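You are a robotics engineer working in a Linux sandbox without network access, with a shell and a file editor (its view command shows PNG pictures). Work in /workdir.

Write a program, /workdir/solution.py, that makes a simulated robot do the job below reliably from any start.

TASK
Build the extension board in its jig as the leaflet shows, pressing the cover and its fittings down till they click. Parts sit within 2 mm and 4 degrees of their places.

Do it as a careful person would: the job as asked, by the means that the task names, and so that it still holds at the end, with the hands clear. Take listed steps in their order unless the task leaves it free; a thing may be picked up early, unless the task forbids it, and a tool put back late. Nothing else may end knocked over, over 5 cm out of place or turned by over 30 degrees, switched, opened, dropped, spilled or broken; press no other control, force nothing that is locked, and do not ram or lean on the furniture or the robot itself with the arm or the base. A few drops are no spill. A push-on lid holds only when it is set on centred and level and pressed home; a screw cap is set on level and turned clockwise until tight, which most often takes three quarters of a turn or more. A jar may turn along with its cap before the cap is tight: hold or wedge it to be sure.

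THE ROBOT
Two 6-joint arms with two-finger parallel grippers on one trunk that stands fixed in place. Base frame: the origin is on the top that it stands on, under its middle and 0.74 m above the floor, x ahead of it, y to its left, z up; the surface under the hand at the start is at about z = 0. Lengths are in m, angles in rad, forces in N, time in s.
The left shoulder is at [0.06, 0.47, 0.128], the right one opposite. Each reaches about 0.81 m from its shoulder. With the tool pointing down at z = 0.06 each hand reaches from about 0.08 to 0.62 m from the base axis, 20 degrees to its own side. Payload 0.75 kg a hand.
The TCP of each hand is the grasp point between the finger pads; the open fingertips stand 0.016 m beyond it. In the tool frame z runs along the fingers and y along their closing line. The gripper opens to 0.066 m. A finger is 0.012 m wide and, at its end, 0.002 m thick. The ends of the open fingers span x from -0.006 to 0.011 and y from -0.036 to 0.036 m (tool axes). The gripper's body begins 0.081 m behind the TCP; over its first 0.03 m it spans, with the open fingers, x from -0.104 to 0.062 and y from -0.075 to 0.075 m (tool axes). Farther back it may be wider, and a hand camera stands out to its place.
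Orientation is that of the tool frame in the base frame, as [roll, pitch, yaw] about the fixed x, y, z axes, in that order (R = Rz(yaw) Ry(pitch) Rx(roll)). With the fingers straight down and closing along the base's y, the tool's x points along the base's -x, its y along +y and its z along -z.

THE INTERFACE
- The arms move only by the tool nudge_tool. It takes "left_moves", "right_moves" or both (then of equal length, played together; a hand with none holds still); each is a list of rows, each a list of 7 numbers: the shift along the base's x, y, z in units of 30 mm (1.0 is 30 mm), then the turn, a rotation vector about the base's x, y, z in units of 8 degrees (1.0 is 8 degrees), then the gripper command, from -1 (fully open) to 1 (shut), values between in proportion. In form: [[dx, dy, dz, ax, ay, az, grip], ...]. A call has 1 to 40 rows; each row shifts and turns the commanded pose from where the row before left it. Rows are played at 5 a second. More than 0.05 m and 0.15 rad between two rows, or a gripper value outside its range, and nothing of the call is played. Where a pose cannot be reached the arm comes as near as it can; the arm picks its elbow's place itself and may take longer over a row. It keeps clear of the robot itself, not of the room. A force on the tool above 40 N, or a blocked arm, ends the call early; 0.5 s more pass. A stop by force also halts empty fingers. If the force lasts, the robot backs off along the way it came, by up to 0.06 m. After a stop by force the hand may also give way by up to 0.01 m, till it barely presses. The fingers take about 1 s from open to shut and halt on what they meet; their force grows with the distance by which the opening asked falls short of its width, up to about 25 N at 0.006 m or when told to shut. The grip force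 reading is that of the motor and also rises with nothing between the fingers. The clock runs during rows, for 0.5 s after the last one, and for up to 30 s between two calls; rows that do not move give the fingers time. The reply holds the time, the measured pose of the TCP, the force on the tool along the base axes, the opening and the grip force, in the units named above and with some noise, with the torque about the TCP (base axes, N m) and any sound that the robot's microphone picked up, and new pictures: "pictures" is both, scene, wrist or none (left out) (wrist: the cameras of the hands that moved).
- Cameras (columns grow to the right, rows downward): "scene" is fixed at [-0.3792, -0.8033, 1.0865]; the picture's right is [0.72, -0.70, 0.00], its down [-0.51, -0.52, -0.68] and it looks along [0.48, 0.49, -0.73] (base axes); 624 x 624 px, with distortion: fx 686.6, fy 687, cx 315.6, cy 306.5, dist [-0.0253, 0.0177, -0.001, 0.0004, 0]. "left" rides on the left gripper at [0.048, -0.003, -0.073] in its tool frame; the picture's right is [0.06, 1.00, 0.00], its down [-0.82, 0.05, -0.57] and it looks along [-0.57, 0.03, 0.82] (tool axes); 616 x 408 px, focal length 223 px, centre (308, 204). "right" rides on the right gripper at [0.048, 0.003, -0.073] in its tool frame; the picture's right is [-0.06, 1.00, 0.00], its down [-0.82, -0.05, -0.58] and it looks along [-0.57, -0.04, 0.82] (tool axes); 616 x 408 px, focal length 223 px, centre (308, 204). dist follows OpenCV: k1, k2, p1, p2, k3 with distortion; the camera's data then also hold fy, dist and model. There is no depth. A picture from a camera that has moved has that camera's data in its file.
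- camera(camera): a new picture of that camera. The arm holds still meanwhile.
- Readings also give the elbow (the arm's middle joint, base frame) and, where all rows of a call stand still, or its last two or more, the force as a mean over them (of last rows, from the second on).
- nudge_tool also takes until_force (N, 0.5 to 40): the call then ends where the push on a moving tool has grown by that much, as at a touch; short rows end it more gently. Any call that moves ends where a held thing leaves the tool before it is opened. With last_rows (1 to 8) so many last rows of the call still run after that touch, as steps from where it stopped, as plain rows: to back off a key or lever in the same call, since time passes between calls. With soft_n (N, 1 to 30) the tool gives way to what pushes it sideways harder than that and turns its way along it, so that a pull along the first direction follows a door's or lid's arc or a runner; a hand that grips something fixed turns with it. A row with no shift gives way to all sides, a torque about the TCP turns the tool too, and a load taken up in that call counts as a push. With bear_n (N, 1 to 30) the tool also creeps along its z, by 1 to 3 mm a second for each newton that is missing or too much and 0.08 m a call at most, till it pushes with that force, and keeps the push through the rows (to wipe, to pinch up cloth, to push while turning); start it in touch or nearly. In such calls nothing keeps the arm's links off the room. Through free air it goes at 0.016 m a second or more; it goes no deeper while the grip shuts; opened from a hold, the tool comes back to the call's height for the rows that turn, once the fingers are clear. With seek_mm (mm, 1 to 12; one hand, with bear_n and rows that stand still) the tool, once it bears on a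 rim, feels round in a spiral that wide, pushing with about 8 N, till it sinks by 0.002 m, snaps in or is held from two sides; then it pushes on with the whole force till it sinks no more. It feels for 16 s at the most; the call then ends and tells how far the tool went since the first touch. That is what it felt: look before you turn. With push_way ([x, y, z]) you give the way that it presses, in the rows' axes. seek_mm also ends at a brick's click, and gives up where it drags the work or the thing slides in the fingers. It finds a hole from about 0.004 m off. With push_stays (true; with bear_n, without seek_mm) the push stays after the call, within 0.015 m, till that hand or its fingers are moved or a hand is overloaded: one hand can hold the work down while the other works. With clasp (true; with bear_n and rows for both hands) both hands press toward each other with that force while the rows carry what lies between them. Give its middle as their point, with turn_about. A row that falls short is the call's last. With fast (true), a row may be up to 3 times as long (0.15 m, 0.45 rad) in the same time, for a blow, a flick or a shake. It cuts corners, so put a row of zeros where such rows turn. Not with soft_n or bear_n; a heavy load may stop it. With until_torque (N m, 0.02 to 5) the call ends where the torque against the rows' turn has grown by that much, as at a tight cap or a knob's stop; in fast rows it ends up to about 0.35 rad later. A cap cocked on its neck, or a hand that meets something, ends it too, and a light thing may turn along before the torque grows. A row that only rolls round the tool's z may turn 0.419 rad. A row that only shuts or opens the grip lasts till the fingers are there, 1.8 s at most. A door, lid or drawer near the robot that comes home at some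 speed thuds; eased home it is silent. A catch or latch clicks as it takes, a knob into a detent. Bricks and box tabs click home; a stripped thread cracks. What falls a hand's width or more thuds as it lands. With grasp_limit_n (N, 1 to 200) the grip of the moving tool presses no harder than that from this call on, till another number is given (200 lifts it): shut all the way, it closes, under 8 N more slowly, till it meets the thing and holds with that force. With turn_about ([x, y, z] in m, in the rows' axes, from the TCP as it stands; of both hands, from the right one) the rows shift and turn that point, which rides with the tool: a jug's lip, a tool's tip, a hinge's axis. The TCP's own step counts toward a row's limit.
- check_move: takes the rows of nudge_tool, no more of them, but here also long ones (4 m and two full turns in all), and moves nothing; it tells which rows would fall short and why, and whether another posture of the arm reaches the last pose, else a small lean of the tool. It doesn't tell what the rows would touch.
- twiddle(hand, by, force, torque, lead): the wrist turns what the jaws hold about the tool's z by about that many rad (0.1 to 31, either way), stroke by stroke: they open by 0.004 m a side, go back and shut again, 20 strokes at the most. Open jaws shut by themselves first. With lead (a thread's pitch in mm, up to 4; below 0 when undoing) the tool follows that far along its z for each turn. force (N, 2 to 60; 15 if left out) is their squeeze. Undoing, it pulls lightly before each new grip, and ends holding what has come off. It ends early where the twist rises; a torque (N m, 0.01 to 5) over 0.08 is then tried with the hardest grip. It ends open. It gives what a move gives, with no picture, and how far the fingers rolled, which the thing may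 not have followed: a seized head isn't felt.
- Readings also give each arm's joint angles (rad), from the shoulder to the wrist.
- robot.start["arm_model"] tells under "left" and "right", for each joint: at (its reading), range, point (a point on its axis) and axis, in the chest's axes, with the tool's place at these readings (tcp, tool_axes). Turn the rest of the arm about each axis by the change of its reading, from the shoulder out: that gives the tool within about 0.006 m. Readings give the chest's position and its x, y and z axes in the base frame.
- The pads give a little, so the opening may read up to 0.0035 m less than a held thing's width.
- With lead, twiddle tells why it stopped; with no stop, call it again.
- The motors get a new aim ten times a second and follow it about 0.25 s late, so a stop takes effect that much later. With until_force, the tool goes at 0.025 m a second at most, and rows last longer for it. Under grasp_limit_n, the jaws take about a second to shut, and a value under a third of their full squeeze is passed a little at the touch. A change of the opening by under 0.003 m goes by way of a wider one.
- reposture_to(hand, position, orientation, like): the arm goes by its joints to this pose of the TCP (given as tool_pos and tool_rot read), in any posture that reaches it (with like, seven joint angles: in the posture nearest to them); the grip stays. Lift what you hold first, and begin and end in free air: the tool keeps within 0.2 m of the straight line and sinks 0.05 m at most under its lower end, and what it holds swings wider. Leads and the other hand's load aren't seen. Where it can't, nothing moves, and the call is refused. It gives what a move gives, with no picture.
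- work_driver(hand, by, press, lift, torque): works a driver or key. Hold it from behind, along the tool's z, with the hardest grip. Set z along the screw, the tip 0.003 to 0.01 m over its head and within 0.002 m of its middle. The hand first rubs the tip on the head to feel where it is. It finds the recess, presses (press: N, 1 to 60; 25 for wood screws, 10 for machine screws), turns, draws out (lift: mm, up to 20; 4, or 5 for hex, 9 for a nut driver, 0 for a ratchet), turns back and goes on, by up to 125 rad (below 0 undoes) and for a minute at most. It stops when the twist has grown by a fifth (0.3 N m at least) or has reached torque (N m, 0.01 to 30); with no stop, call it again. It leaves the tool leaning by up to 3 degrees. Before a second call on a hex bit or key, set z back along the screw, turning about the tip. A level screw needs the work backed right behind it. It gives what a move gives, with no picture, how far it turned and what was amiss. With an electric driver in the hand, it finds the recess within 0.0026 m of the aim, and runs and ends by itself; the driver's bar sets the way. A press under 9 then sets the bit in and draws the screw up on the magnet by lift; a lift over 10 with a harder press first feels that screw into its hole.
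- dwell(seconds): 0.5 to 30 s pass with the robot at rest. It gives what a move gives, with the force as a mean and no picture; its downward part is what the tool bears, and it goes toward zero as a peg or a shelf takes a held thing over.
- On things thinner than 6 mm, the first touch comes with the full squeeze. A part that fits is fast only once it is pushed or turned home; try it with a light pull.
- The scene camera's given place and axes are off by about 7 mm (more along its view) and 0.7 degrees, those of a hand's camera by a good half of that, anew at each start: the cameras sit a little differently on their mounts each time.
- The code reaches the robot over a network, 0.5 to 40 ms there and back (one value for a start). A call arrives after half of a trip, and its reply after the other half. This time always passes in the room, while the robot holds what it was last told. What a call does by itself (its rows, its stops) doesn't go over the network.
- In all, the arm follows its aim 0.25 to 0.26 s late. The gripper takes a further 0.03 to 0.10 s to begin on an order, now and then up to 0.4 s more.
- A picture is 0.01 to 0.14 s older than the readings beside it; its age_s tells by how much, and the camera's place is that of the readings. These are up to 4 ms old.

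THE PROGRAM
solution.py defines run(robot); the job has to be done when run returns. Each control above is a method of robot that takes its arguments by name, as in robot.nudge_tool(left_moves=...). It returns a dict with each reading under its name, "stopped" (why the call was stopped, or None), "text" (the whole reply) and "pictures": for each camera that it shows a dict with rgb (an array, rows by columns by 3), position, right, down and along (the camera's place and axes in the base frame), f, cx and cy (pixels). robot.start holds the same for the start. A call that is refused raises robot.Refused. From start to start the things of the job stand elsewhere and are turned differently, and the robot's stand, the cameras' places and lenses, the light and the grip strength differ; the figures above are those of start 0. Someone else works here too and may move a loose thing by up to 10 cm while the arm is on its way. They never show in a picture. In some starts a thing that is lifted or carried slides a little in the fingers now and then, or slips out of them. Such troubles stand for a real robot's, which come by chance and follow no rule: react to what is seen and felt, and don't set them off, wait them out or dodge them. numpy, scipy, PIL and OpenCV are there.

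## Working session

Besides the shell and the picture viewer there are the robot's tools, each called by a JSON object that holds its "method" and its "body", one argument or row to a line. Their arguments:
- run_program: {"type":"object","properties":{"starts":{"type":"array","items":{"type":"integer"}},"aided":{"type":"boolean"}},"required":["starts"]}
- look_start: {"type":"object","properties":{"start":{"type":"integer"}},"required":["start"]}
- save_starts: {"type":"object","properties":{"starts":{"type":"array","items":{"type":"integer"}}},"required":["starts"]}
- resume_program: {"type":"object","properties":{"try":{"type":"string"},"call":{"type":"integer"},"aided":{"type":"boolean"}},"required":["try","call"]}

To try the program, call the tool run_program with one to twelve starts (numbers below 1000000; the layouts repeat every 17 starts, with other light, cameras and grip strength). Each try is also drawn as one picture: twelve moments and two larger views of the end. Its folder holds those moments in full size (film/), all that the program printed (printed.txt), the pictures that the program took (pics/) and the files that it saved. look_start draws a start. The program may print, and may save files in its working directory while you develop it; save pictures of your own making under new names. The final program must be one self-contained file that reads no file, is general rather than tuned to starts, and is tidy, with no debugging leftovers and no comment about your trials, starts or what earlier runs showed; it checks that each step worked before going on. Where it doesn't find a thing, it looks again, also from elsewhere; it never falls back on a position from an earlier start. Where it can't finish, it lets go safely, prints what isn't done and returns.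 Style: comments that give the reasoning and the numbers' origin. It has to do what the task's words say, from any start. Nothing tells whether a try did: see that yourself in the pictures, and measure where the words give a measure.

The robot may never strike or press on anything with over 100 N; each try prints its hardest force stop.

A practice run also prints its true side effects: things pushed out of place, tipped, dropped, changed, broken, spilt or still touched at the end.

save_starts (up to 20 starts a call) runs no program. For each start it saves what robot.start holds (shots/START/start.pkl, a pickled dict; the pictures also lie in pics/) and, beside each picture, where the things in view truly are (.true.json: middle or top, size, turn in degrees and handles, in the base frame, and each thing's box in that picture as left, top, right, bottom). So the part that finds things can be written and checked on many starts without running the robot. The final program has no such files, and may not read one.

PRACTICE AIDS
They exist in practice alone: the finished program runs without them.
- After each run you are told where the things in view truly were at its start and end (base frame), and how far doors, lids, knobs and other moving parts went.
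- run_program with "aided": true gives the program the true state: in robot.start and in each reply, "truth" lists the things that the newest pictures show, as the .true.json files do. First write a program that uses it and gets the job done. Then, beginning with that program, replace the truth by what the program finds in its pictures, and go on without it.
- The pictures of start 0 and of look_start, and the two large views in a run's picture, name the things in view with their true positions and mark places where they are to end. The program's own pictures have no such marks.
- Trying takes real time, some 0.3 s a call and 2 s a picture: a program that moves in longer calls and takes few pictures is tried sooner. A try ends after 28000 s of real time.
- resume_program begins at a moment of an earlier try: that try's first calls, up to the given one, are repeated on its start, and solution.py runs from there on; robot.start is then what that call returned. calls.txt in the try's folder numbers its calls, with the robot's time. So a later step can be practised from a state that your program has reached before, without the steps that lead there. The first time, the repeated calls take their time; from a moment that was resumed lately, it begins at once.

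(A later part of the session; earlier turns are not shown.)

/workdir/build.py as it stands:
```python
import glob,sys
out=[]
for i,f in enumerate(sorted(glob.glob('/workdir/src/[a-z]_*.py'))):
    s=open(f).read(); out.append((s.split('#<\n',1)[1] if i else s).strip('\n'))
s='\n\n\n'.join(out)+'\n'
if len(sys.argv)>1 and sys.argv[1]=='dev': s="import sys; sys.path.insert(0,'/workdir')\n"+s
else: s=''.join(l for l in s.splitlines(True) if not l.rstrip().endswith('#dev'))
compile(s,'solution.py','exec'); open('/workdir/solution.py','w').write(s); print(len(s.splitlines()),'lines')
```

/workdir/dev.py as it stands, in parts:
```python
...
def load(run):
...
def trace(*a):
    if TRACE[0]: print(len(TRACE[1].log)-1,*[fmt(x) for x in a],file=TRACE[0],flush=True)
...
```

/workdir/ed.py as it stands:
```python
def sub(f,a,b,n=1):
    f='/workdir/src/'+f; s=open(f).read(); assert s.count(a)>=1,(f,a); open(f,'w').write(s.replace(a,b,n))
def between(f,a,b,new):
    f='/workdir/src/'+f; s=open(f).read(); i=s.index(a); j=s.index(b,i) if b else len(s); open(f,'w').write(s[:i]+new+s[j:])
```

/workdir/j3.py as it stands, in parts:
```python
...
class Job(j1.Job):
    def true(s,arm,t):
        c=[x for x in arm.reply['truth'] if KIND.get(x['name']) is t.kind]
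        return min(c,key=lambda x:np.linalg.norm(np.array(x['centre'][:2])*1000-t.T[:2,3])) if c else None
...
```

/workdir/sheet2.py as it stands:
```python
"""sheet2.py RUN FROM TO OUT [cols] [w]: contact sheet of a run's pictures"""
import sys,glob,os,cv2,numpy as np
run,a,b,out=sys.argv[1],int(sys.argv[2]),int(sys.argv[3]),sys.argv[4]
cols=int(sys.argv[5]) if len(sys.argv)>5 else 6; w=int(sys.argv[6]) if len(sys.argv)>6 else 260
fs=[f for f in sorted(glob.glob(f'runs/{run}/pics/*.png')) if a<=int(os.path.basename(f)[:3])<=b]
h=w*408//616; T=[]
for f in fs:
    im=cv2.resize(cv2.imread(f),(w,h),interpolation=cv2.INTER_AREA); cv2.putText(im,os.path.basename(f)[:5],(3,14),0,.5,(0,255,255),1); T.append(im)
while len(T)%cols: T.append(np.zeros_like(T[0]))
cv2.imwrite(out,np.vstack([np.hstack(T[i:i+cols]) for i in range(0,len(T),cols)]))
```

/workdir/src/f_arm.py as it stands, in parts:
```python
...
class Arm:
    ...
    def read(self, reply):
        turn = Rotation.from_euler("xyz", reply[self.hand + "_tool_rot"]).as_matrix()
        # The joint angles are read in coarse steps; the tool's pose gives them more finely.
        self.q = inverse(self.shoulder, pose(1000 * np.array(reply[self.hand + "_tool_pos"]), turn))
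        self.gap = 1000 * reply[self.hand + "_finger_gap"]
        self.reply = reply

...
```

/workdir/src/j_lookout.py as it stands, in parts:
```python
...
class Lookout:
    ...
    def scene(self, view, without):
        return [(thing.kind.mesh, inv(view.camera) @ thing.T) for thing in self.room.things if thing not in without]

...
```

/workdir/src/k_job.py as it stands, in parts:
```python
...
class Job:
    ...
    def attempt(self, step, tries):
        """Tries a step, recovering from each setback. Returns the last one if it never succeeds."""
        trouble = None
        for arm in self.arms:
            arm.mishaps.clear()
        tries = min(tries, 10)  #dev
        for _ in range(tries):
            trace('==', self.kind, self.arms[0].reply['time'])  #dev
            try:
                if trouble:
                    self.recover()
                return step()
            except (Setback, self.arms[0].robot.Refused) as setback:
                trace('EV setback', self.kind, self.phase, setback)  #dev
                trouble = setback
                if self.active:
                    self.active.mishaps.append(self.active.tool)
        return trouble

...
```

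View /tmp/a.png

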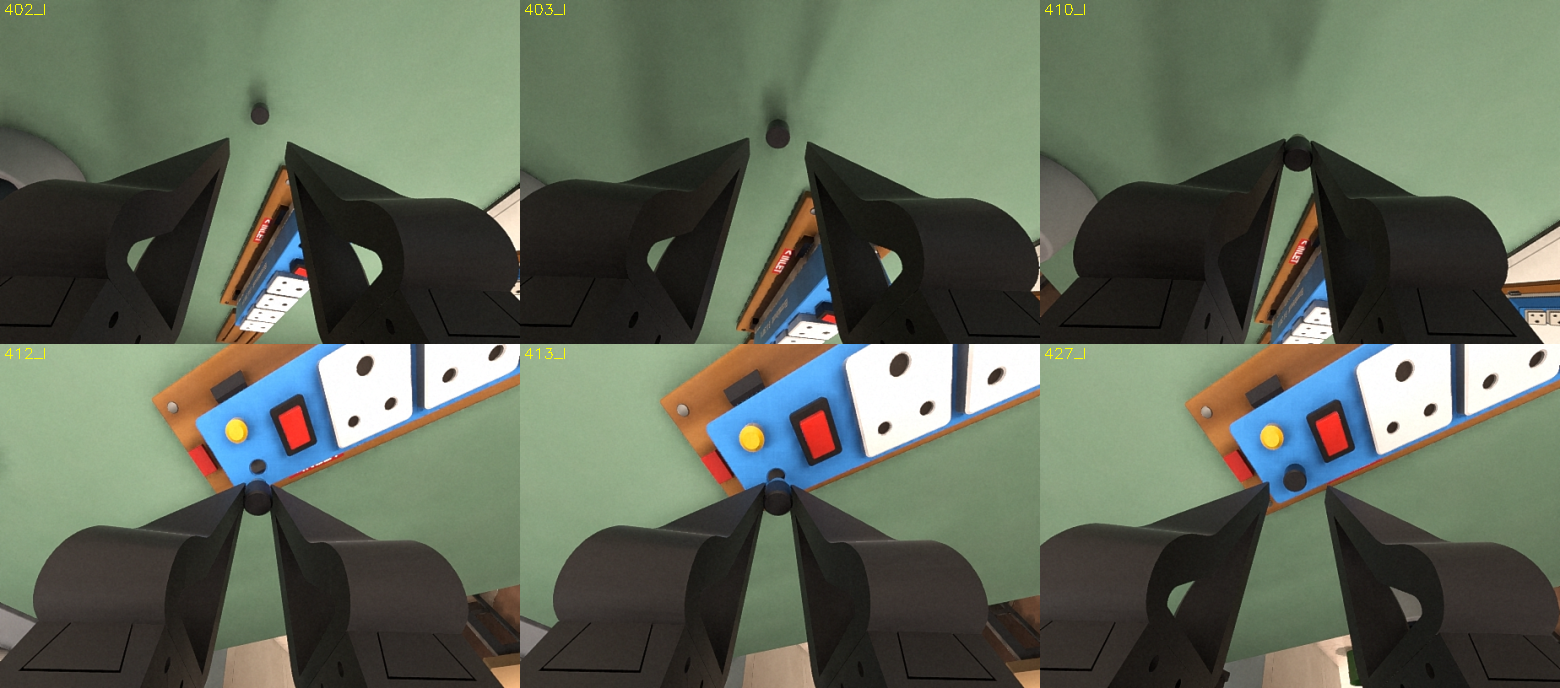

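View /tmp/b.png

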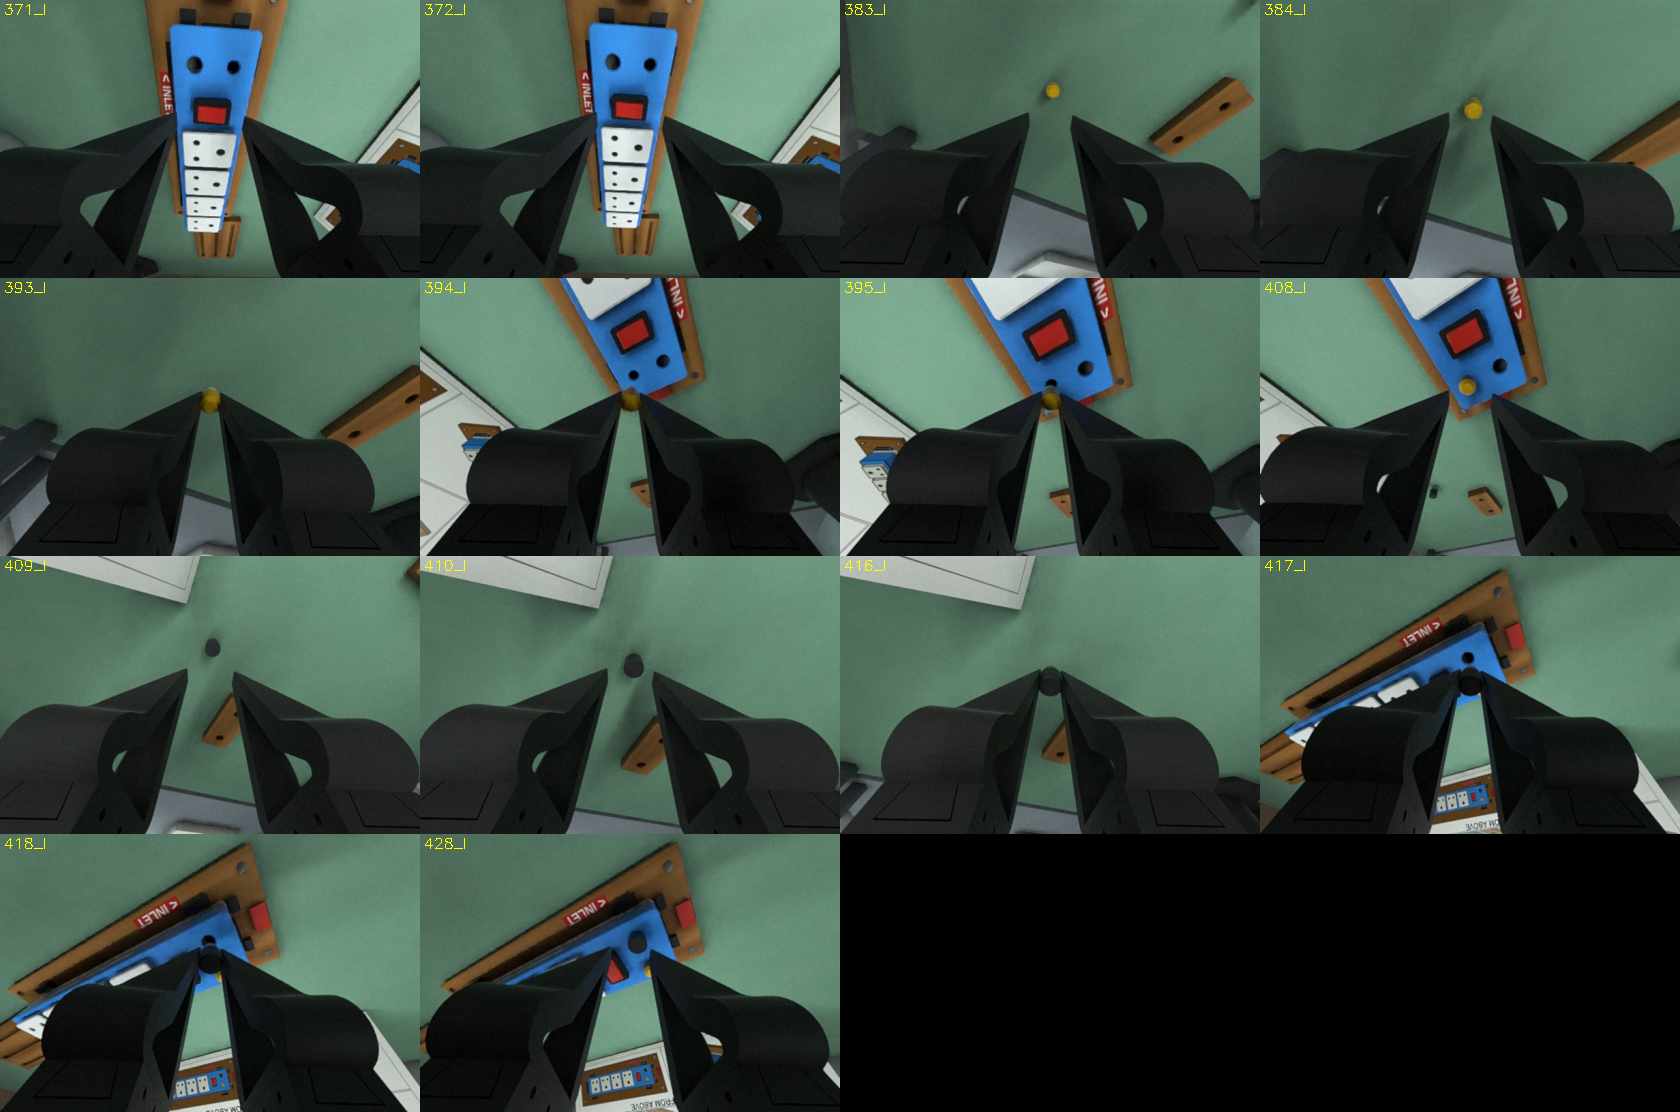

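```bash
cd /workdir && ls shots | head -3 && python -c "
import json,glob
f=glob.glob('shots/0/pics/*scene.true.json')[0]
print(open(f).read()[:900])"; cat src/f_arm.py; cat dev.py; cat fin.py
```

```text
0
1
10
{"time_s": 0.0, "things": [{"name": "white lower shell", "centre": [0.281, 0.282, 0.011], "size": [0.265, 0.058, 0.022], "yaw": -90.0, "tilt": 0, "foot_top_z": [0.0, 0.022], "box": [144, 205, 230, 274]}, {"name": "red contact strip", "centre": [0.29, -0.361, 0.017], "size": [0.176, 0.008, 0.023], "yaw": -87.0, "tilt": 0, "foot_top_z": [0.005, 0.028], "box": [357, 368, 432, 420]}, {"name": "green contact strip", "centre": [0.323, -0.359, 0.017], "size": [0.176, 0.008, 0.023], "yaw": -87.0, "tilt": 0, "foot_top_z": [0.005, 0.028], "box": [390, 371, 442, 409]}, {"name": "black contact strip", "centre": [0.214, -0.405, 0.012], "size": [0.176, 0.008, 0.023], "yaw": -87.0, "tilt": 0, "foot_top_z": [0.0, 0.023], "box": [348, 403, 425, 462]}, {"name": "terminal block", "centre": [0.113, 0.043, 0.01], "size": [0.018, 0.032, 0.019], "yaw": 57.0, "tilt": 0, "foot_top_z": [0.0, 0.019], "box": [183, 
from e_kinematics import *
#<
# ---------------------------------------------------------------------------------------------
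# One arm. Its joints are springs with friction, so each is aimed beyond its goal by its sag and by
# what friction holds back. Rows only shift the robot's aim, so `aim` is an estimate of it, which
# every miss corrects.
# ---------------------------------------------------------------------------------------------

DESCENT = np.array([1, 1, 1, 0, -1, 1])                 # the way each joint turns in a fine approach
STIFFNESS = np.array([43, 265, 227, 78, 37, 10]) * 1e3  # N mm per rad
WIDEST = 66                                             # mm between the open fingers


class Setback(Exception):
    """A step did not go as planned; the job recovers and tries that step again."""


class Ear:
    """The robot's microphone. A catch snaps as it takes, and pops if it lets go again."""

    def __init__(self):
        self.latched = False

    def listen(self, reply):
        heard = reply.get("heard") or ""
        if heard: trace('heard', heard)  #dev
        if "snap" in heard or "pop" in heard:
            self.latched = heard.rfind("snap") > heard.rfind("pop")


def sag(q):
    """How far the weight of upper arm, forearm and hand turns the joints from their aim."""
    upper, fore, hand = np.sin(np.cumsum(q[[1, 2, 4]]) + [0.2, 0, 0])
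    return np.array([0, 17 * upper + 9 * fore + 4 * hand, 12 * fore, 0, 5 * hand, 0]) / 1000


def aim_for(q, ways):
    """The aim that brings the joints to q, turning these ways. Friction grows with the load."""
    friction = np.array([4, 3, 5, 2, 1.5, 6]) / 1000 + np.abs(sag(q)) * [0, 0.45, 0.25, 0, 0, 0]
    return q - sag(q) + ways * friction


def finger_body(gap):
    return [(mesh, pose(Y * side * gap / 2)) for side, mesh in FINGERS.items()]


def carriage_corners(gap, side):
    """The bracket that joins a finger to the gripper's rail, in the tool's frame."""
    outline = ((17, -38), (25.5, -47), (29, -56), (22, -66), (-24, -66), (-19, -38))
    return np.array([[x, side * (gap / 2 + y), z] for x, z in outline for y in (4.5, 35)])


class Arm:
    def __init__(self, robot, hand, ear):
        self.robot, self.hand, self.ear = robot, hand, ear
        self.side = 1 if hand == "left" else -1
        self.shoulder = np.array([60.0, 470 * self.side, 128])
        self.offsets = np.zeros(6)  # the true angles less the read ones
        self.stand = np.eye(4)      # how the whole arm is tilted and raised over the table
        self.ways = np.zeros(6)     # the way in which each joint has turned last
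        self.adrift = False         # whether the robot has changed its aim by itself
        self.opening = WIDEST
        self.held, self.width = None, 0  # (thing, its pose in the tool), and the gap that it leaves
        self.anchor = None               # its pose in the camera as it was taken, or after a slide
        self.mishaps = []                # the tool's poses at the setbacks of the present step
        self.read(robot.start)
        self.aim = self.q - sag(self.q)
        picture = robot.start["pictures"][hand]
        axes = Rotation.from_matrix(np.transpose([picture[name] for name in ("right", "down", "along")]))
        self.mount = inv(self.tool) @ pose(1000 * np.array(picture["position"]), axes.as_matrix())

    def read(self, reply):
        turn = Rotation.from_euler("xyz", reply[self.hand + "_tool_rot"]).as_matrix()
        # The joint angles are read in coarse steps; the tool's pose gives them more finely.
        self.q = inverse(self.shoulder, pose(1000 * np.array(reply[self.hand + "_tool_pos"]), turn))
        self.gap = 1000 * reply[self.hand + "_finger_gap"]
        self.reply = reply

    def tool_at(self, q, screws=None):
        return self.stand @ forward(self.shoulder, q + self.offsets, screws)

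    @property
    def tool(self):
        return self.tool_at(self.q)

    def carry_along(self):
        if self.held:
            thing, in_tool = self.held
            thing.T = self.tool @ in_tool

    def joints(self, T):
        """The readings at which the tool truly has this pose, with the wrist's roll wrapped."""
        return wrap(inverse(self.shoulder, inv(self.stand) @ T) - self.offsets)

    def spare(self, T):
        """The least angle by which a joint could still turn at this pose; negative out of reach."""
        q = self.joints(T)
        return min((q - LOWEST).min(), (HIGHEST - q).min())

    def within_reach(self, T, reach=592):
        """The pose, drawn level toward the shoulder if the wrist would be farther than `reach`."""
        wrist = T[:3, 3] - HAND * T[:3, 2] - self.shoulder
        share = np.sqrt(max(reach ** 2 - wrist[2] ** 2, 1)) / np.hypot(*wrist[:2])
        return pose(wrist * [1, 1, 0] * min(share - 1, 0)) @ T

    def holds(self):
        """Whether the thing that was taken is still between the fingers."""
        return self.held is not None and abs(self.gap - self.width) < 4

    def nudge(self, rows, picture=False, **options):
        """Plays rows of [shift, turn] in the robot's units and tells why they were stopped, if so."""
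        grip = float(np.clip(1 - 2 * self.opening / WIDEST, -1, 1))
        self.read(self.robot.nudge_tool(**{self.hand + "_moves": [[*row, grip] for row in rows]},
                                        pictures="wrist" if picture else "none", **options))
        self.carry_along()
        self.ear.listen(self.reply)
        self.adrift |= "out of reach" in self.reply["text"]  # the next row starts from where it got to
        return self.reply["stopped"]

    def play(self, aims, rest=0, picture=False):
        """Plays one row for each aim and `rest` still ones."""
        rows, before = [], forward(self.shoulder, self.aim)
        for aim in list(aims) + [aims[-1] if len(aims) else self.aim] * rest:
            self.aim, after = aim, forward(self.shoulder, aim)
            shift, turn = (after - before)[:3, 3], rotvec(after[:3, :3] @ before[:3, :3].T)
            count = 1 + int(max(np.linalg.norm(shift) / 48, np.linalg.norm(turn) / 0.145))  # a row's limits
            rows += [np.r_[shift / 30 / count, turn / (8 * DEG) / count].tolist()] * count
            before = after
        for first in range(0, len(rows), 40):
            why = self.nudge(rows[first:first + 40], picture and first + 40 >= len(rows))
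            if why:
                # The robot now aims at where it was stopped, and the arm settles round that.
                self.nudge([[0] * 6] * 4)
                self.aim, self.ways, self.adrift = self.q - sag(self.q), np.zeros(6), True
                raise Setback(f"the {self.hand} arm was {why}")
            if self.held and not self.holds():
                self.adrift = True
                raise Setback(f"the {self.hand} hand has lost its load")

    def learn(self, wanted, share):
        """Friction explains a miss of 0.02 rad at most; more than that is a touch."""
        self.aim = self.aim - share * np.clip(wrap(wanted - self.q), -0.02, 0.02)

    def follow(self, path, picture=False):
        """Moves through free air along joint angles, a row for each. It ends 2 mm or so off."""
        aims = []
        for before, q in zip([self.q, *path], path):
            self.ways = np.where(np.abs(q - before) > 0.002, np.sign(q - before), self.ways)
            aims.append(aim_for(q, self.ways))
        self.play(aims, 1 + picture, picture)
        if self.adrift or np.abs(wrap(path[-1] - self.q)).max() > 0.08:
            trace('EV adrift', 1000 * wrap(path[-1] - self.q))  #dev
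            self.aim, self.adrift = aim_for(self.q, self.ways), False
        else:
            self.learn(path[-1], 0.3)

    def line(self, goal, step):
        """Joint angles along the straight way to a pose, `step` mm or 4 degrees apart."""
        start = self.tool
        shift, turn = (goal - start)[:3, 3], rotvec(goal[:3, :3] @ start[:3, :3].T)
        count = int(max(np.linalg.norm(shift) / step, np.linalg.norm(turn) / (4 * DEG))) + 1
        path = [self.joints(pose(start[:3, 3] + share * shift, rot(share * turn) @ start[:3, :3]))
                for share in np.arange(1, count + 1) / count]
        return np.unwrap([self.q] + path, axis=0)[1:]

    def move(self, goal, step=10, picture=False):
        self.follow(self.line(goal, step), picture)

    def home_in(self, goal, tolerance, point=FINGERTIP):
        """Brings `point` of the tool to within `tolerance` mm of the upright line through its place.

        Small corrections are lost in the friction, but a whole approach repeats to 1 mm or better.
        So the aim backs off upward and sideways till every joint has turned round, and comes again.
        """
        q, self.ways = self.joints(goal), DESCENT
        end = forward(self.shoulder, aim_for(q, DESCENT))
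        back = 20 * Z + 0.016 * np.cross(end[:3, 3] - self.shoulder, Z)
        excess = []
        for tries in range(9):
            self.play([inverse(self.shoulder, self.within_reach(pose(share * back) @ end, 603))
                       for share in (1, 1, 0.65, 0.38, 0.18, 0.06, 0)], 1)
            self.learn(q, max(0.7 - 0.15 * tries, 0.4))  # later misses are mostly scatter
            miss = carry(goal, point) - carry(self.tool, point)
            turn = np.linalg.norm(rotvec(goal[:3, :3] @ self.tool[:3, :3].T) * [0.5, 0.5, 1])
            trace('home', miss, turn / DEG)  #dev
            if max(np.hypot(*miss[:2]), abs(miss[2]) - 2, turn / (0.7 * DEG)) < tolerance + 0.07 * tries:
                break
            excess.append(-miss[2])
            if tries > 1 and min(excess[-3:]) > max(2.5, excess[-3] - 2.5):  # too high, and getting no lower
                self.adrift = True
                if excess[-1] > 6:  # up to that, it may be friction, and the way down will tell
                    raise Setback(f"something is in the way of the {self.hand} hand")
                trace('EV stuck high', excess[-1])  #dev
                break

    def lower(self, depth, lead=6):
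        """Goes straight down by `depth` mm and tells how many are left if something stops it.

        The aim leads by `lead` mm at most, and presses with a little under 1 N for each.
        """
        top, start, asked, went = self.tool[2, 3], forward(self.shoulder, self.aim), 0, 0
        while depth - went > 0.4 and asked - went < lead - 1.5:
            step = min(depth - went + 0.2, lead - (asked - went))
            sunk = asked + np.linspace(0, step, int(step / 1.5) + 2)[1:]
            self.play([inverse(self.shoulder, pose(-Z * s) @ start) for s in sunk], 1)
            asked, went = asked + step, top - self.tool[2, 3]
        return depth - went

    def seek(self):
        """Has the robot feel round for the hole under the held part and push the part down it."""
        why = self.nudge([[0] * 6] * 2, bear_n=5, seek_mm=4, push_way=[0, 0, -1])
        trace('EV seek', why and why[24:60], self.reply.get(f'the {self.hand} tool went since the first touch'))  #dev
        # The search can end with 10 N of side load, under which the hand would spring aside as it opens.
        # A stop at a light touch takes that load off.
        self.nudge([[0, 0, -0.08, 0, 0, 0]] * 6, until_force=2)
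        trace('EV eased', self.reply['stopped'] and 'stop', self.reply[self.hand + '_contact_force'])  #dev
        self.aim, self.ways, self.adrift = self.q - sag(self.q), np.zeros(6), True

    def pushed(self, aim, force):
        """An aim changed so that the joints' springs add a force straight down at the fingertips."""
        screws = []
        tip = carry(self.tool_at(self.q, screws), FINGERTIP)
        return aim + np.array(screws) @ np.r_[-Z, np.cross(tip, -Z)] * force / STIFFNESS

    def grip(self, opening, picture=False):
        """The fingers take a second for their whole way and may start late; a row lasts 0.2 s."""
        rows = 2 + int(5 * abs(opening - self.opening) / WIDEST)
        self.opening = opening
        self.play([], rows, picture)

    def view(self, fingers=False):
        """A picture from here, less what the gripper hides (but for `fingers`, its blades)."""
        if self.hand not in (self.reply.get("pictures") or ()):
            self.play([], 1, picture=True)
        view = View(self.reply["pictures"][self.hand], self.tool @ self.mount)
        view.arm, view.q = self, self.q
        mask = np.zeros(view.hidden.shape, np.uint8)
        hulls = [carriage_corners(self.gap, side) for side in FINGERS]
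        if not fingers:
            hulls += [carry(place, mesh.corners) for mesh, place in finger_body(self.gap)]
        for corners in hulls:
            uv = np.clip(view.project(carry(inv(self.mount), corners)), -3000, 3000)
            cv2.fillConvexPoly(mask, cv2.convexHull(uv.round().astype(np.int32)), 1)
        view.hidden = cv2.dilate(mask, np.ones((5, 5), np.uint8)) > 0
        return view
"""Development helpers: logging proxy."""
import pickle, time, copy, numpy as np
class Logged:
    def __init__(s,robot):
        s._r=robot; s.Refused=robot.Refused; s.start=robot.start; s.log=[('start',{},s._slim(robot.start),None)]; s.note=None
    def _slim(s,r):
        r=dict(r)
        if r.get('pictures'):
            import cv2
            r['pictures']={c:{**{a:b for a,b in p.items() if a!='rgb'},'png':cv2.imencode('.png',np.ascontiguousarray(p['rgb']))[1]} for c,p in r['pictures'].items()}
        return r
    def __getattr__(s,n):
        def f(**k):
            try: r=s._drop(k) if n=='nudge_tool' and s._due(k) else getattr(s._r,n)(**k)
            except s.Refused as e:
                s.log.append((n,k,{'refused':str(e)},None)); raise
            s.log.append((n,copy.deepcopy(k),s._slim(r),copy.deepcopy(s.note() if callable(s.note) else s.note))); return r
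        return f
    def _due(s,k):
        job=s.__dict__.get('job')
        if not job or job.phase!='carry' or not job.active.held or job.active.hand+'_moves' not in k: return False
        step=13-len(job.pending())
        if step not in s.drops: return False
        s.drops.remove(step); return True
    def _drop(s,k):
        """test of the recovery: the fingers open somewhere on the way"""
        key=s.job.active.hand+'_moves'; rows=k[key]; n=int(s.rng.integers(1,len(rows)+1))
        g=max(1-2*(s.job.active.gap+12)/66,-1)
        s._r.nudge_tool(**{key:rows[:n]},pictures='none'); s._r.nudge_tool(**{key:[[0]*6+[g]]*4},pictures='none')
        r=dict(s._r.nudge_tool(**{key:[[0]*6+[1]]*6},pictures='none')); r['stopped']=f'dropped for test in row {n} of {len(rows)}'
        return r
    def save(s): pickle.dump(s.log,open('log.pkl','wb'))
def load(run):
    import cv2
    L=pickle.load(open(f'/workdir/runs/{run}/log.pkl','rb'))
    class P(dict):
        def __missing__(s,k):
            if k=='rgb': return cv2.imdecode(s['png'],1)
            raise KeyError(k)
    for n,k,r,_ in L:
        if r.get('pictures'): r['pictures']={c:P(p) for c,p in r['pictures'].items()}
    return L
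TRACE=[None,None]
def fmt(a):
    if isinstance(a,(float,np.floating)): return '%.2f'%a
    if isinstance(a,np.ndarray): return '['+' '.join('%.1f'%x for x in a.ravel())+']'
    if isinstance(a,(tuple,list)): return '('+' '.join(fmt(x) for x in a)+')'
    return str(a)
def trace(*a):
    if TRACE[0]: print(len(TRACE[1].log)-1,*[fmt(x) for x in a],file=TRACE[0],flush=True)
def tw(T):
    from scipy.spatial.transform import Rotation
    return np.r_[T[:3,3],Rotation.from_matrix(T[:3,:3]).as_rotvec(degrees=True)]
def devrun(robot,Job):
    import traceback
    robot=Logged(robot); TRACE[:]=open('trace.txt','w'),robot; t0=time.process_time()
    try:
        s=Job(robot); s.kind='survey'
        import os
        if os.path.exists('/workdir/inject.txt'):
            count,*steps=map(int,open('/workdir/inject.txt').read().split())
            robot.rng=np.random.default_rng(int(robot.start['pictures']['left']['rgb'].sum())); robot.job=s
            robot.drops=list(robot.rng.choice(steps,count,replace=False))
        if os.path.exists('/workdir/reject.txt'):
            # the first verify of these kinds is made to fail; with 'deep', after a push through the catch
            words=open('/workdir/reject.txt').read().split(); todo=['socket','switch','pilot lens','fuse holder']; ver,ins=s.verify,s.insert
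            deep=int(robot.start['pictures']['left']['rgb'].sum())%2
            def verify(arm,thing):
                if thing.kind.name in todo: todo.remove(thing.kind.name); trace('EV rejected on purpose'); return False
                return ver(arm,thing)
            def insert(arm,place):
                ins(arm,place); k=arm.held[0].kind.name
                if k in todo and 'deep' in words and 'snap' not in arm.heard: arm.seek()
            s.verify,s.insert=verify,insert
        robot.note=lambda:(s.kind,s.phase,[(x.kind.name,x.T.copy(),x.seat) for x in s.room.things],[(a.offsets,a.mount,a.held and a.held[1],a.stand) for a in s.arms])
        s.run()
    except BaseException: trace('EV crash',traceback.format_exc()); print('crash')
    finally: trace('end',time.process_time()-t0); robot.save()
NAMES={'shell':'white lower shell','red strip':'red contact strip','green strip':'green contact strip','black strip':'black contact strip','cover':'blue cover','socket':'socket insert','switch':'switch module'}
def truth_of(thing,reply):
    """truth minus belief of a thing: centre (base axes), yaw, true tilt"""
    k=thing.kind; c=thing.T[:3,:3]@((k.mesh.low+k.mesh.high)/2)+thing.T[:3,3]
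    ts=[t for t in reply.get('truth') or () if t['name']==NAMES.get(k.name,k.name)]
    if not ts: return None
    t=min(ts,key=lambda t:np.linalg.norm(1000*np.array(t['centre'])-c)); T=thing.T
    per=360/k.turns; y=(t['yaw']-np.degrees(np.arctan2(T[1,0]-T[0,1],T[0,0]+T[1,1]))+per/2)%per-per/2
    return np.r_[1000*np.array(t['centre'])-c,y*(k.turns<3),t['tilt'],np.degrees(np.arccos(min(T[2,2],1)))]
"""fin.py PREFIX: true state of the inner parts when last seen, relative to nominal; turn of the parts"""
import sys,glob; from rv import *
NOM={'red contact strip':(-16,-30,26),'green contact strip':(0,-30,26),'black contact strip':(16,-30,26),'terminal block':(0,92,24)}
for d in sorted(glob.glob('runs/'+sys.argv[1]+'*')):
    L=dev.load(d[5:]); last={}
    for i,(n,k,r,note) in enumerate(L):
        for t in r.get('truth') or (): last[t['name']]=(i,t)
    if not last: continue
    jig=np.array(last['blue cover'][1]['centre'][:2])*1000; jig=np.array([round(jig[0]/50)*50,round((jig[1]-25)/50)*50+25,0])
    print(d[5:],'  '.join('%s@%d %s y%d t%d'%(n[0],last[n][0],(np.array(last[n][1]['centre'])*1000-jig-NOM[n]).round().astype(int).tolist(),last[n][1]['yaw'],last[n][1]['tilt']) for n in NOM))
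```

```bash
cd /workdir && export OMP_NUM_THREADS=1 && cat > zz1.py <<'E'
import sys,glob,collections; from rv import *
C=collections.defaultdict(collections.Counter)
for d in sorted(glob.glob('runs/05[789]*')):
    try: L=dev.load(d[5:])
    except Exception as e: continue
    last={}
    for i,(n,k,r,note) in enumerate(L):
        for t in r.get('truth') or ():
            if t['name'] in('pilot lens','switch module','fuse holder','blue cover'): last[t['name']]=(i,t)
            if t['name']=='socket insert' and t['centre'][2]>0.045 and i>len(L)-60: last[t['name'],round(t['centre'][1]/0.023)]=(i,t)
    tr=open(d+'/trace.txt').read()
    for n,(i,t) in last.items():
        C[t['name']][(t['centre'][2],tuple(t['foot_top_z']),t['tilt'])]+=1
for n in C: print(n,sorted(C[n].items()))
E
python zz1.py; grep -n "LENS\|FUSE\|SWITCH\|SOCKET\|COVER" src/c_models.py | cut -c1-220
```

```text
blue cover [((0.026, (0.012, 0.04), 0), 1), ((0.036, (0.022, 0.05), 0), 31)]
switch module [((0.011, (0.0, 0.022), 0), 2), ((0.05, (0.039, 0.062), 0), 18), ((0.051, (0.039, 0.062), 1), 2), ((0.051, (0.04, 0.062), 0), 1), ((0.051, (0.04, 0.062), 1), 2), ((0.051, (0.04, 0.063), 0), 2), ((0.051, (0.04, 0.063), 1), 4), ((0.052, (0.04, 0.063), 1), 1)]
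fuse holder [((0.011, (0.0, 0.021), 0), 2), ((0.052, (0.041, 0.062), 0), 30)]
pilot lens [((0.01, (0.0, 0.021), 0), 2), ((0.051, (0.041, 0.062), 0), 30)]
socket insert [((0.049, (0.039, 0.058), 0), 123)]
14:JIG_TOP, SHELL_TOP, COVER_TOP = 10, 22, 50   # heights over the table once assembled
184:COVER = Kind("cover", cover_mesh(), [(0, 58)], (0, 0, 11), slide=40, depth=10, clicks=True,
190:SOCKET = Kind("socket", socket_mesh(), [(0, 46), (QUARTER, 40)], (0, 0, 11), depth=11, clicks=True)
193:SWITCH = Kind("switch", switch_mesh(), [(0, 28), (QUARTER, 19)], (0, 0, 11), depth=11, clicks=True,
195:LENS = Kind("pilot lens", turned_mesh(3.6, ((5.9, 9), (5.9, 18), (3.6, 20.7)), 0.9 * WHITE, YELLOW),
197:FUSE = Kind("fuse holder", turned_mesh(4.4, ((6.9, 9), (6.9, 20.8)), STEEL, DARK),
203:         + [(TERMINAL, flat(-92, 0, SHELL_TOP - RECESS)), (COVER, flat(0, 0, SHELL_TOP))]
204:         + [(kind, flat(x, y, COVER_TOP - kind.depth)) for kind, x, y in
205:            [(SOCKET, x, 0) for x in WINDOWS] + [(SWITCH, -79, 0), (LENS, -109, 13.5), (FUSE, -109, -13.5)]])
207:SOUGHT = (LEAFLET, JIG, STAND, COVER, SHELL, BLOCK, SOCKET, TERMINAL, *STRIPS.values(), SWITCH, LENS, FUSE)
208:RACKS = {LENS: BLOCK, FUSE: BLOCK, **{strip: STAND for strip in STRIPS.values()}}
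209:COUNTS = {kind: len(WINDOWS) if kind is SOCKET else 1 for kind in SOUGHT}
```

```bash
cd /workdir && cat > solution.py <<'E'
def run(robot):
    r = robot.camera(camera="scene")
    for t in r.get("truth") or ():
        print(t["name"], t["centre"], t["foot_top_z"], t["tilt"])
    print(robot.start.get("heard"), robot.start["text"][:600])
E
```

```text
(no output)
```

{"method": "resume_program", "body": {
  "try": "060_start316",
  "call": 357,
  "aided": true
}}

```text
start 316: the program ran to its end; ended at 932 s after 1 calls; force stops 0; side effects: eb cover is still touched; picture: runs/061_start316/film.png
truly, at the start (base frame, m): white lower shell middle [0.29, 0.367, 0.011], turned -66.0 degrees; red contact strip middle [0.336, -0.256, 0.017], turned -86.0 degrees; green contact strip middle [0.62, -0.306, 0.012], turned 35.0 degrees; black contact strip middle [0.303, -0.258, 0.017], turned -86.0 degrees; terminal block middle [0.426, 0.292, 0.01], turned 8.0 degrees; blue cover middle [0.398, 0.006, 0.014], turned -93.0 degrees; socket insert middle [0.112, -0.317, 0.01], turned 99.0 degrees; socket insert middle [0.111, -0.073, 0.01], turned 115.0 degrees; socket insert middle [0.445, -0.359, 0.01], turned -94.0 degrees; socket insert middle [0.359, -0.436, 0.01], turned 163.0 degrees; switch module middle [0.389, 0.172, 0.011], turned -150.0 degrees; fuse holder middle [0.471, 0.306, 0.011], turned 42.0 degrees; pilot lens middle [0.561, 0.452, 0.01], turned -117.0 degrees; strip stand middle [0.336, -0.256, 0.006], turned -86.0 degrees; leaflet middle [0.61, 0.077, 0.133], turned -88.0 degrees; small parts stand middle [0.405, 0.395, 0.007], turned -90.0 degrees
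truly, at the end (base frame, m): white lower shell middle [0.301, 0.026, 0.021], turned -90.0 degrees; red contact strip middle [0.284, -0.005, 0.026], turned -90.0 degrees; black contact strip middle [0.317, -0.005, 0.026], turned -90.0 degrees; terminal block middle [0.301, 0.117, 0.024], turned -90.0 degrees; blue cover middle [0.301, 0.025, 0.036], turned -90.0 degrees; socket insert middle [0.301, -0.028, 0.049], turned -90.0 degrees; socket insert middle [0.301, 0.018, 0.049], turned -90.0 degrees; socket insert middle [0.301, -0.074, 0.049], turned -90.0 degrees; socket insert middle [0.301, 0.064, 0.049], turned -90.0 degrees; switch module middle [0.301, 0.104, 0.05], turned -90.0 degrees; fuse holder middle [0.471, 0.306, 0.011], turned 42.0 degrees; small parts stand middle [0.405, 0.395, 0.007], turned -90.0 degrees; leaflet middle [0.61, 0.077, 0.133], turned -88.0 degrees; strip stand middle [0.335, -0.256, 0.006], turned -86.0 degrees
white lower shell [0.301, 0.026, 0.021] [0.01, 0.032] 0
red contact strip [0.284, -0.005, 0.026] [0.014, 0.037] 0
green contact strip [0.301, -0.005, 0.026] [0.014, 0.037] 0
black contact strip [0.317, -0.005, 0.026] [0.014, 0.037] 0
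terminal block [0.301, 0.117, 0.024] [0.014, 0.033] 0
blue cover [0.301, 0.025, 0.036] [0.022, 0.05] 0
socket insert [0.301, -0.028, 0.049] [0.039, 0.058] 0
socket insert [0.301, 0.018, 0.049] [0.039, 0.058] 0
socket insert [0.301, -0.074, 0.049] [0.039, 0.058] 0
socket insert [0.301, 0.064, 0.049] [0.039, 0.058] 0
switch module [0.301, 0.104, 0.05] [0.039, 0.062] 0
fuse holder [0.471, 0.306, 0.011] [0.0, 0.021] 0
small parts stand [0.405, 0.395, 0.007] [0.0, 0.014] 0
leaflet [0.61, 0.077, 0.133] [0.0, 0.265] 0
strip stand [0.335, -0.256, 0.006] [0.0, 0.012] 0
snap time: 931.8
left_tool_pos: [0.3155, 0.1403, 0.0665]
left_tool_rot: [3.138, -0.031, -2.14]
left_contact_force: [0.7, -1.6, 7.8]
left_mean force: [0.55, -2.25, 7.07]
left_torque: [0.08, -0.04, 0.1]
left_finger_gap: 0.0276
left_grasp_force: 0.1
left_joint angles: [0.895, 0.3, 0.0, 1.721, 0.037, 1.114, 1.881]
left_elbow: [0.1512, 0.3562, 0.3969]
right_tool_pos: [0.2873, -0.4811, 0.2001]
right_tool_rot: [-3.128, 0.0, -3.094]
right_contact_force: [-0.5, -1.2, -0.2]
right_mean force: [0.08, 0.16, 0.0]
right_torque: [0.03, -0.01, -0.02]
right_finger_gap: 0.066
right_grasp_force: 0.0
right_joint angles
```

```bash
cd /workdir && cat > solution.py <<'E'
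def show(r, tag):
    print(tag, r["time"], r["left_tool_pos"], r["left_finger_gap"], r["left_contact_force"], "heard:", r.get("heard"),
          [(t["name"], t["centre"], t["foot_top_z"], t["tilt"]) for t in r.get("truth") or () if t["name"] in ("pilot lens",)])
def run(robot):
    show(robot.start, "start")
    show(robot.nudge_tool(left_moves=[[0, 0, 0, 0, 0, 0, 0.16]] * 2, pictures="both"), "look")
    show(robot.nudge_tool(left_moves=[[0, 0, 0, 0, 0, 0, 1]] * 5, pictures="both"), "shut")
    for i in range(16):
        show(robot.nudge_tool(left_moves=[[0, 0, -0.05, 0, 0, 0, 1]] * 2 + [[0, 0, 0, 0, 0, 0, 1]], pictures="wrist"), "down")
    show(robot.nudge_tool(left_moves=[[0, 0, 0.3, 0, 0, 0, 1]] * 7 + [[0, 0, 0, 0, 0, 0, 1]] * 2, pictures="both"), "up")
    show(robot.nudge_tool(left_moves=[[0, 0, 0, 0, 0, 0, -1]] * 6, pictures="both"), "open")
E
```

```text
(no output)
```

{"method": "resume_program", "body": {
  "try": "060_start316",
  "call": 358,
  "aided": true
}}

```text
start 316: the program ran to its end; ended at 959 s after 20 calls; force stops 0; side effects: none; picture: runs/062_start316/film.png
truly, at the start (base frame, m): white lower shell middle [0.29, 0.367, 0.011], turned -66.0 degrees; red contact strip middle [0.336, -0.256, 0.017], turned -86.0 degrees; green contact strip middle [0.62, -0.306, 0.012], turned 35.0 degrees; black contact strip middle [0.303, -0.258, 0.017], turned -86.0 degrees; terminal block middle [0.426, 0.292, 0.01], turned 8.0 degrees; blue cover middle [0.398, 0.006, 0.014], turned -93.0 degrees; socket insert middle [0.112, -0.317, 0.01], turned 99.0 degrees; socket insert middle [0.111, -0.073, 0.01], turned 115.0 degrees; socket insert middle [0.445, -0.359, 0.01], turned -94.0 degrees; socket insert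 middle [0.359, -0.436, 0.01], turned 163.0 degrees; switch module middle [0.389, 0.172, 0.011], turned -150.0 degrees; fuse holder middle [0.471, 0.306, 0.011], turned 42.0 degrees; pilot lens middle [0.561, 0.452, 0.01], turned -117.0 degrees; strip stand middle [0.336, -0.256, 0.006], turned -86.0 degrees; leaflet middle [0.61, 0.077, 0.133], turned -88.0 degrees; small parts stand middle [0.405, 0.395, 0.007], turned -90.0 degrees
truly, at the end (base frame, m): white lower shell middle [0.3, 0.026, 0.021], turned -90.0 degrees; blue cover middle [0.3, 0.025, 0.036], turned -90.0 degrees; socket insert middle [0.3, -0.028, 0.049], turned -90.0 degrees; socket insert middle [0.3, 0.018, 0.049], turned -90.0 degrees; socket insert middle [0.301, -0.074, 0.049], turned -90.0 degrees; socket insert middle [0.3, 0.064, 0.049], turned -90.0 degrees; switch module middle [0.301, 0.104, 0.05], turned -90.0 degrees; fuse holder middle [0.471, 0.306, 0.011], turned 42.0 degrees; pilot lens middle [0.314, 0.134, 0.053], turned -176.0 degrees; small parts stand middle [0.405, 0.395, 0.007], turned -90.0 degrees; leaflet middle [0.61, 0.077, 0.133], turned -88.0 degrees; strip stand middle [0.335, -0.256, 0.006], turned -86.0 degrees
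 [('pilot lens', [0.314, 0.134, 0.053], [0.042, 0.063], 0)]
shut 936.2 [0.3152, 0.1404, 0.0917] 0.0 [-0.3, 1.3, -3.8] heard: None [('pilot lens', [0.314, 0.134, 0.053], [0.042, 0.063], 0)]
down 937.3 [0.3162, 0.1393, 0.0923] 0.0 [0.2, -1.8, -1.1] heard: None [('pilot lens', [0.314, 0.134, 0.053], [0.042, 0.063], 0)]
down 938.5 [0.3179, 0.1373, 0.0926] 0.0 [3.0, -4.5, 1.3] heard: None [('pilot lens', [0.314, 0.134, 0.053], [0.042, 0.063], 0)]
down 939.6 [0.318, 0.1375, 0.0912] 0.0 [3.2, -4.6, 0.9] heard: None [('pilot lens', [0.314, 0.134, 0.053], [0.042, 0.063], 0)]
down 940.7 [0.3184, 0.1373, 0.0902] 0.0 [1.9, -2.8, 1.8] heard: None [('pilot lens', [0.314, 0.134, 0.053], [0.042, 0.063], 0)]
down 941.8 [0.3187, 0.1368, 0.089] 0.0 [1.9, -1.7, 1.6] heard: None [('pilot lens', [0.314, 0.134, 0.053], [0.042, 0.063], 0)]
down 943.0 [0.3187, 0.1369, 0.0877] 0.0 [1.0, -1.7, 3.7] heard: None [('pilot lens', [0.314, 0.134, 0.053], [0.042, 0.063], 0)]
down 944.1 [0.3193, 0.1366, 0.085] 0.0 [1.4, -1.1, 3.6] heard: None [('pilot lens', [0.314, 0.134, 0.053], [0.042, 0.063], 0)]
down 945.2 [0.3185, 0.1373, 0.0809] 0.0 [2.2, -1.8, 2.7] heard: None [('pilot lens', [0.314, 0.134, 0.053], [0.042, 0.063], 0)]
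down 946.3 [0.3192, 0.1367, 0.0793] 0.0 [-0.4, 1.2, 6.8] heard: None [('pilot lens', [0.314, 0.134, 0.053], [0.042, 0.063], 0)]
down 947.5 [0.3194, 0.1367, 0.0792] 0.0 [-1.6, 1.2, 11.1] heard: None [('pilot lens', [0.314, 0.134, 0.053], [0.042, 0.063], 1)]
down 948.6 [0.3195, 0.1366, 0.0791] 0.0 [-1.1, 1.6, 16.8] heard: None [('pilot lens', [0.315, 0.134, 0.053], [0.042, 0.063], 1)]
down 949.7 [0.3195, 0.1366, 0.079] 0.0 [-1.9, 2.0, 19.3] heard: None [('pilot lens', [0.315, 0.134, 0.053], [0.042, 0.063], 1)]
down 950.8 [0.3195, 0.1365, 0.0789] 0.0 [-2.4, 4.0, 22.3] heard: None [('pilot lens', [0.315, 0.133, 0.053], [0.042, 0.063], 1)]
down 952.0 [0.3196, 0.1364, 0.0789] 0.0 [-4.2, 5.0, 25.7] heard: None [('pilot lens', [0.315, 0.133, 0.053], [0.042, 0.063], 2)]
down 953.1 [0.3196, 0.1364, 0.0789] 0.0 [-4.6, 5.9, 30.9] heard: None [('pilot lens', [0.315, 0.133, 0.053], [0.042, 0.063], 2)]
down 954.2 [0.3197, 0.1364, 0.0788] 0.0 [-6.2, 7.5, 35.1] heard: None [('pilot lens', [0.315, 0.133, 0.053], [0.042, 0.063], 3)]
up 956.5 [0.3161, 0.1401, 0.1065] 0.0 [-1.5, 0.9, -4.2] heard: None [('pilot lens', [0.314, 0.134, 0.053], [0.042, 0.063], 0)]
open 959.1 [0.3171, 0.1405, 0.1079] 0.0654 [0.7, -0.8, -3.7] heard: None [('pilot lens', [0.314, 0.134, 0.053], [0.042, 0.063], 0)]
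```

```bash
cd /workdir && export OMP_NUM_THREADS=1 && for s in 310 311 312 313 314 315 316 317 318 319; do python sheet2.py 060_start$s 0 999 /tmp/s$s.png 12 150; echo $s $(ls runs/060_start$s/pics/*.png | wc -l); done
```

```text
310 102
311 104
312 108
313 100
314 104
315 106
316 104
317 97
318 102
319 103
```

View /tmp/s312.png

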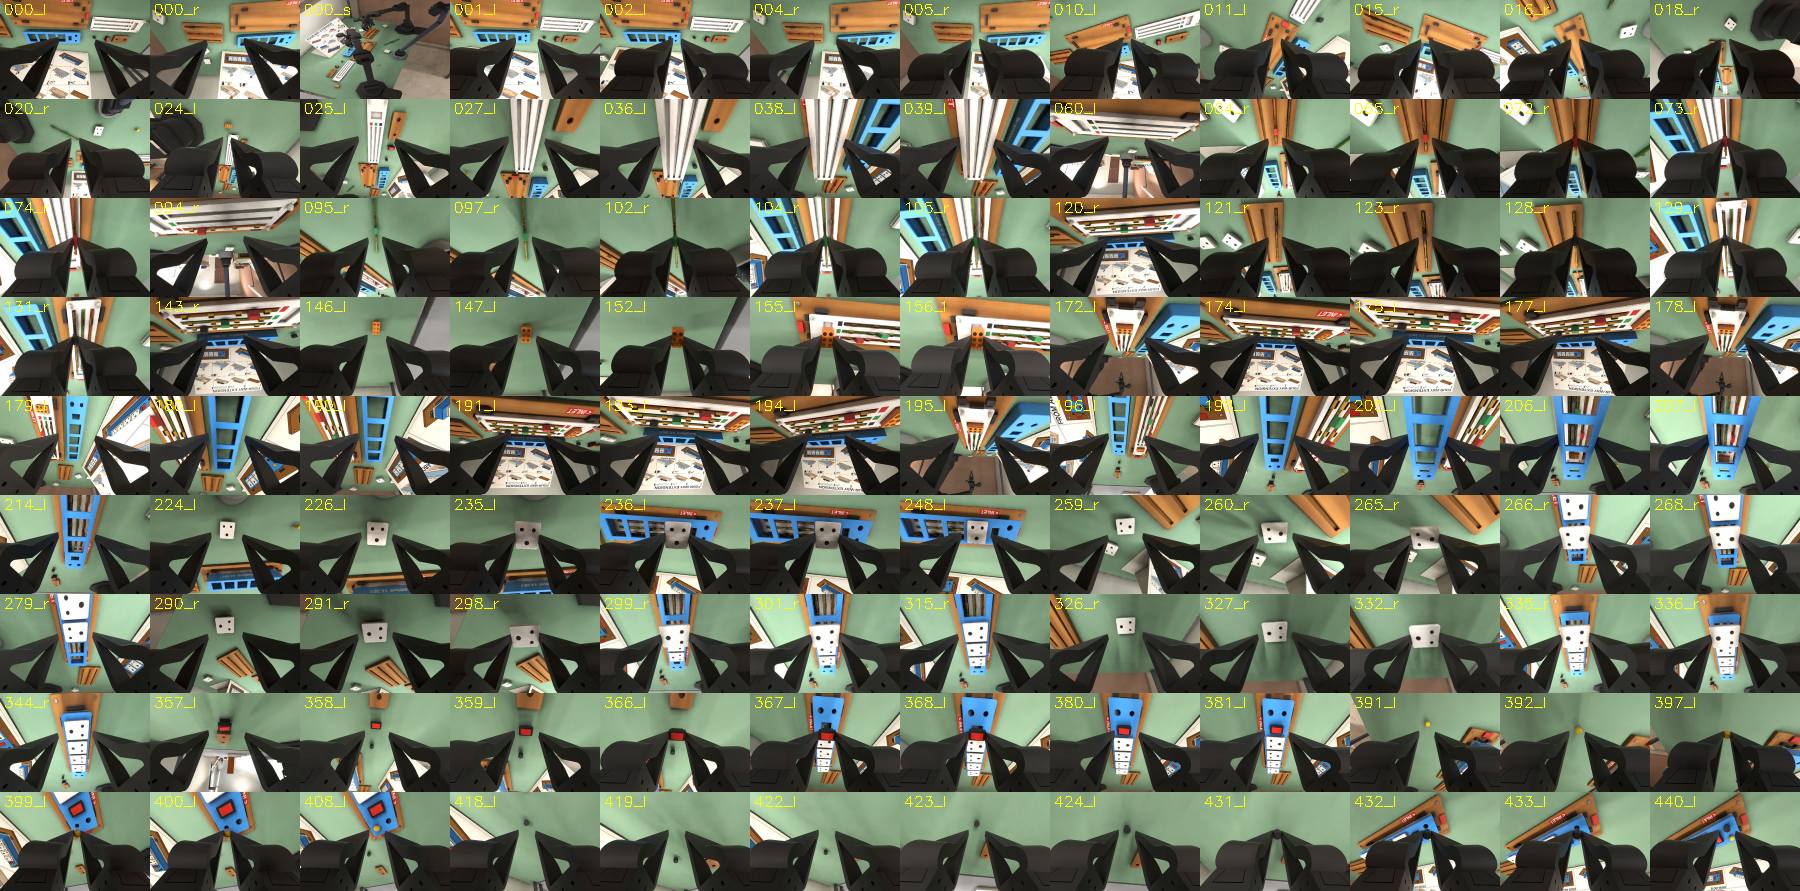

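```bash
cd /workdir && export OMP_NUM_THREADS=1 && python - <<'E'
from ed import sub
sub('src/k_job.py', """                trouble = setback
                if self.active:""", """                print(f"Setback: {setback}.")
                trouble = setback
                if self.active:""", 1)
E
python build.py && diff solution.py old/final_060.py; python -c "import ast;ast.parse(open('/workdir/solution.py').read())"; cp solution.py old/final_063.py; rm -rf old/src16; cp -r src old/src16; sed -n 1,45p solution.py; ls inject.txt reject.txt 2>&1
```

```text
2379 lines
"""Builds the extension board in its jig, in the leaflet's order: shell, three contact strips, terminal
block, cover, four sockets, switch, pilot lens and fuse holder.

The arms are soft and read degrees off, while the parts fit to under a millimetre. So all that is exact
comes from the hand cameras: meshes of the parts are fitted to the pictures, which also calibrates the
arms, and just before a part goes in, it and the board are measured in one and the same picture.

A step counts as done when its catch is heard to snap or, if it has none, when the part is seen in its
place. Whatever goes otherwise is a Setback: the hand is emptied, the part is sought anew, set upright
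if it has fallen, and the step is tried again. Lengths are in mm and angles in rad unless marked DEG.
"""
import collections
import functools
import itertools

import cv2
import numpy as np
from scipy import ndimage, optimize
from scipy.spatial.transform import Rotation

DEG = np.pi / 180


# ---------------------------------------------------------------------------------------------
# Poses: 4 x 4 matrices in mm. A twist is [shift in mm, rotation vector in rad].
# ---------------------------------------------------------------------------------------------

def rot(vector):
    return cv2.Rodrigues(np.array(vector, float))[0]


def pose(place=(0, 0, 0), turn=None):
    T = np.eye(4)
    T[:3, 3] = place
    if turn is not None:
        T[:3, :3] = turn
    return T


def flat(x, y, z=0.0, yaw=0.0):
    return pose((x, y, z), rot((0, 0, yaw)))


def inv(T):
    return pose(-T[:3, :3].T @ T[:3, 3], T[:3, :3].T)
ls: cannot access 'inject.txt': No such file or directory
ls: cannot access 'reject.txt': No such file or directoryTraceback (most recent call last):
  File "<stdin>", line 2, in <module>
  File "/workdir/ed.py", line 2, in sub
    f='/workdir/src/'+f; s=open(f).read(); assert s.count(a)>=1,(f,a); open(f,'w').write(s.replace(a,b,n))
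                           ~~~~^^^
FileNotFoundError: [Errno 2] No such file or directory: '/workdir/src/src/k_job.py'
```

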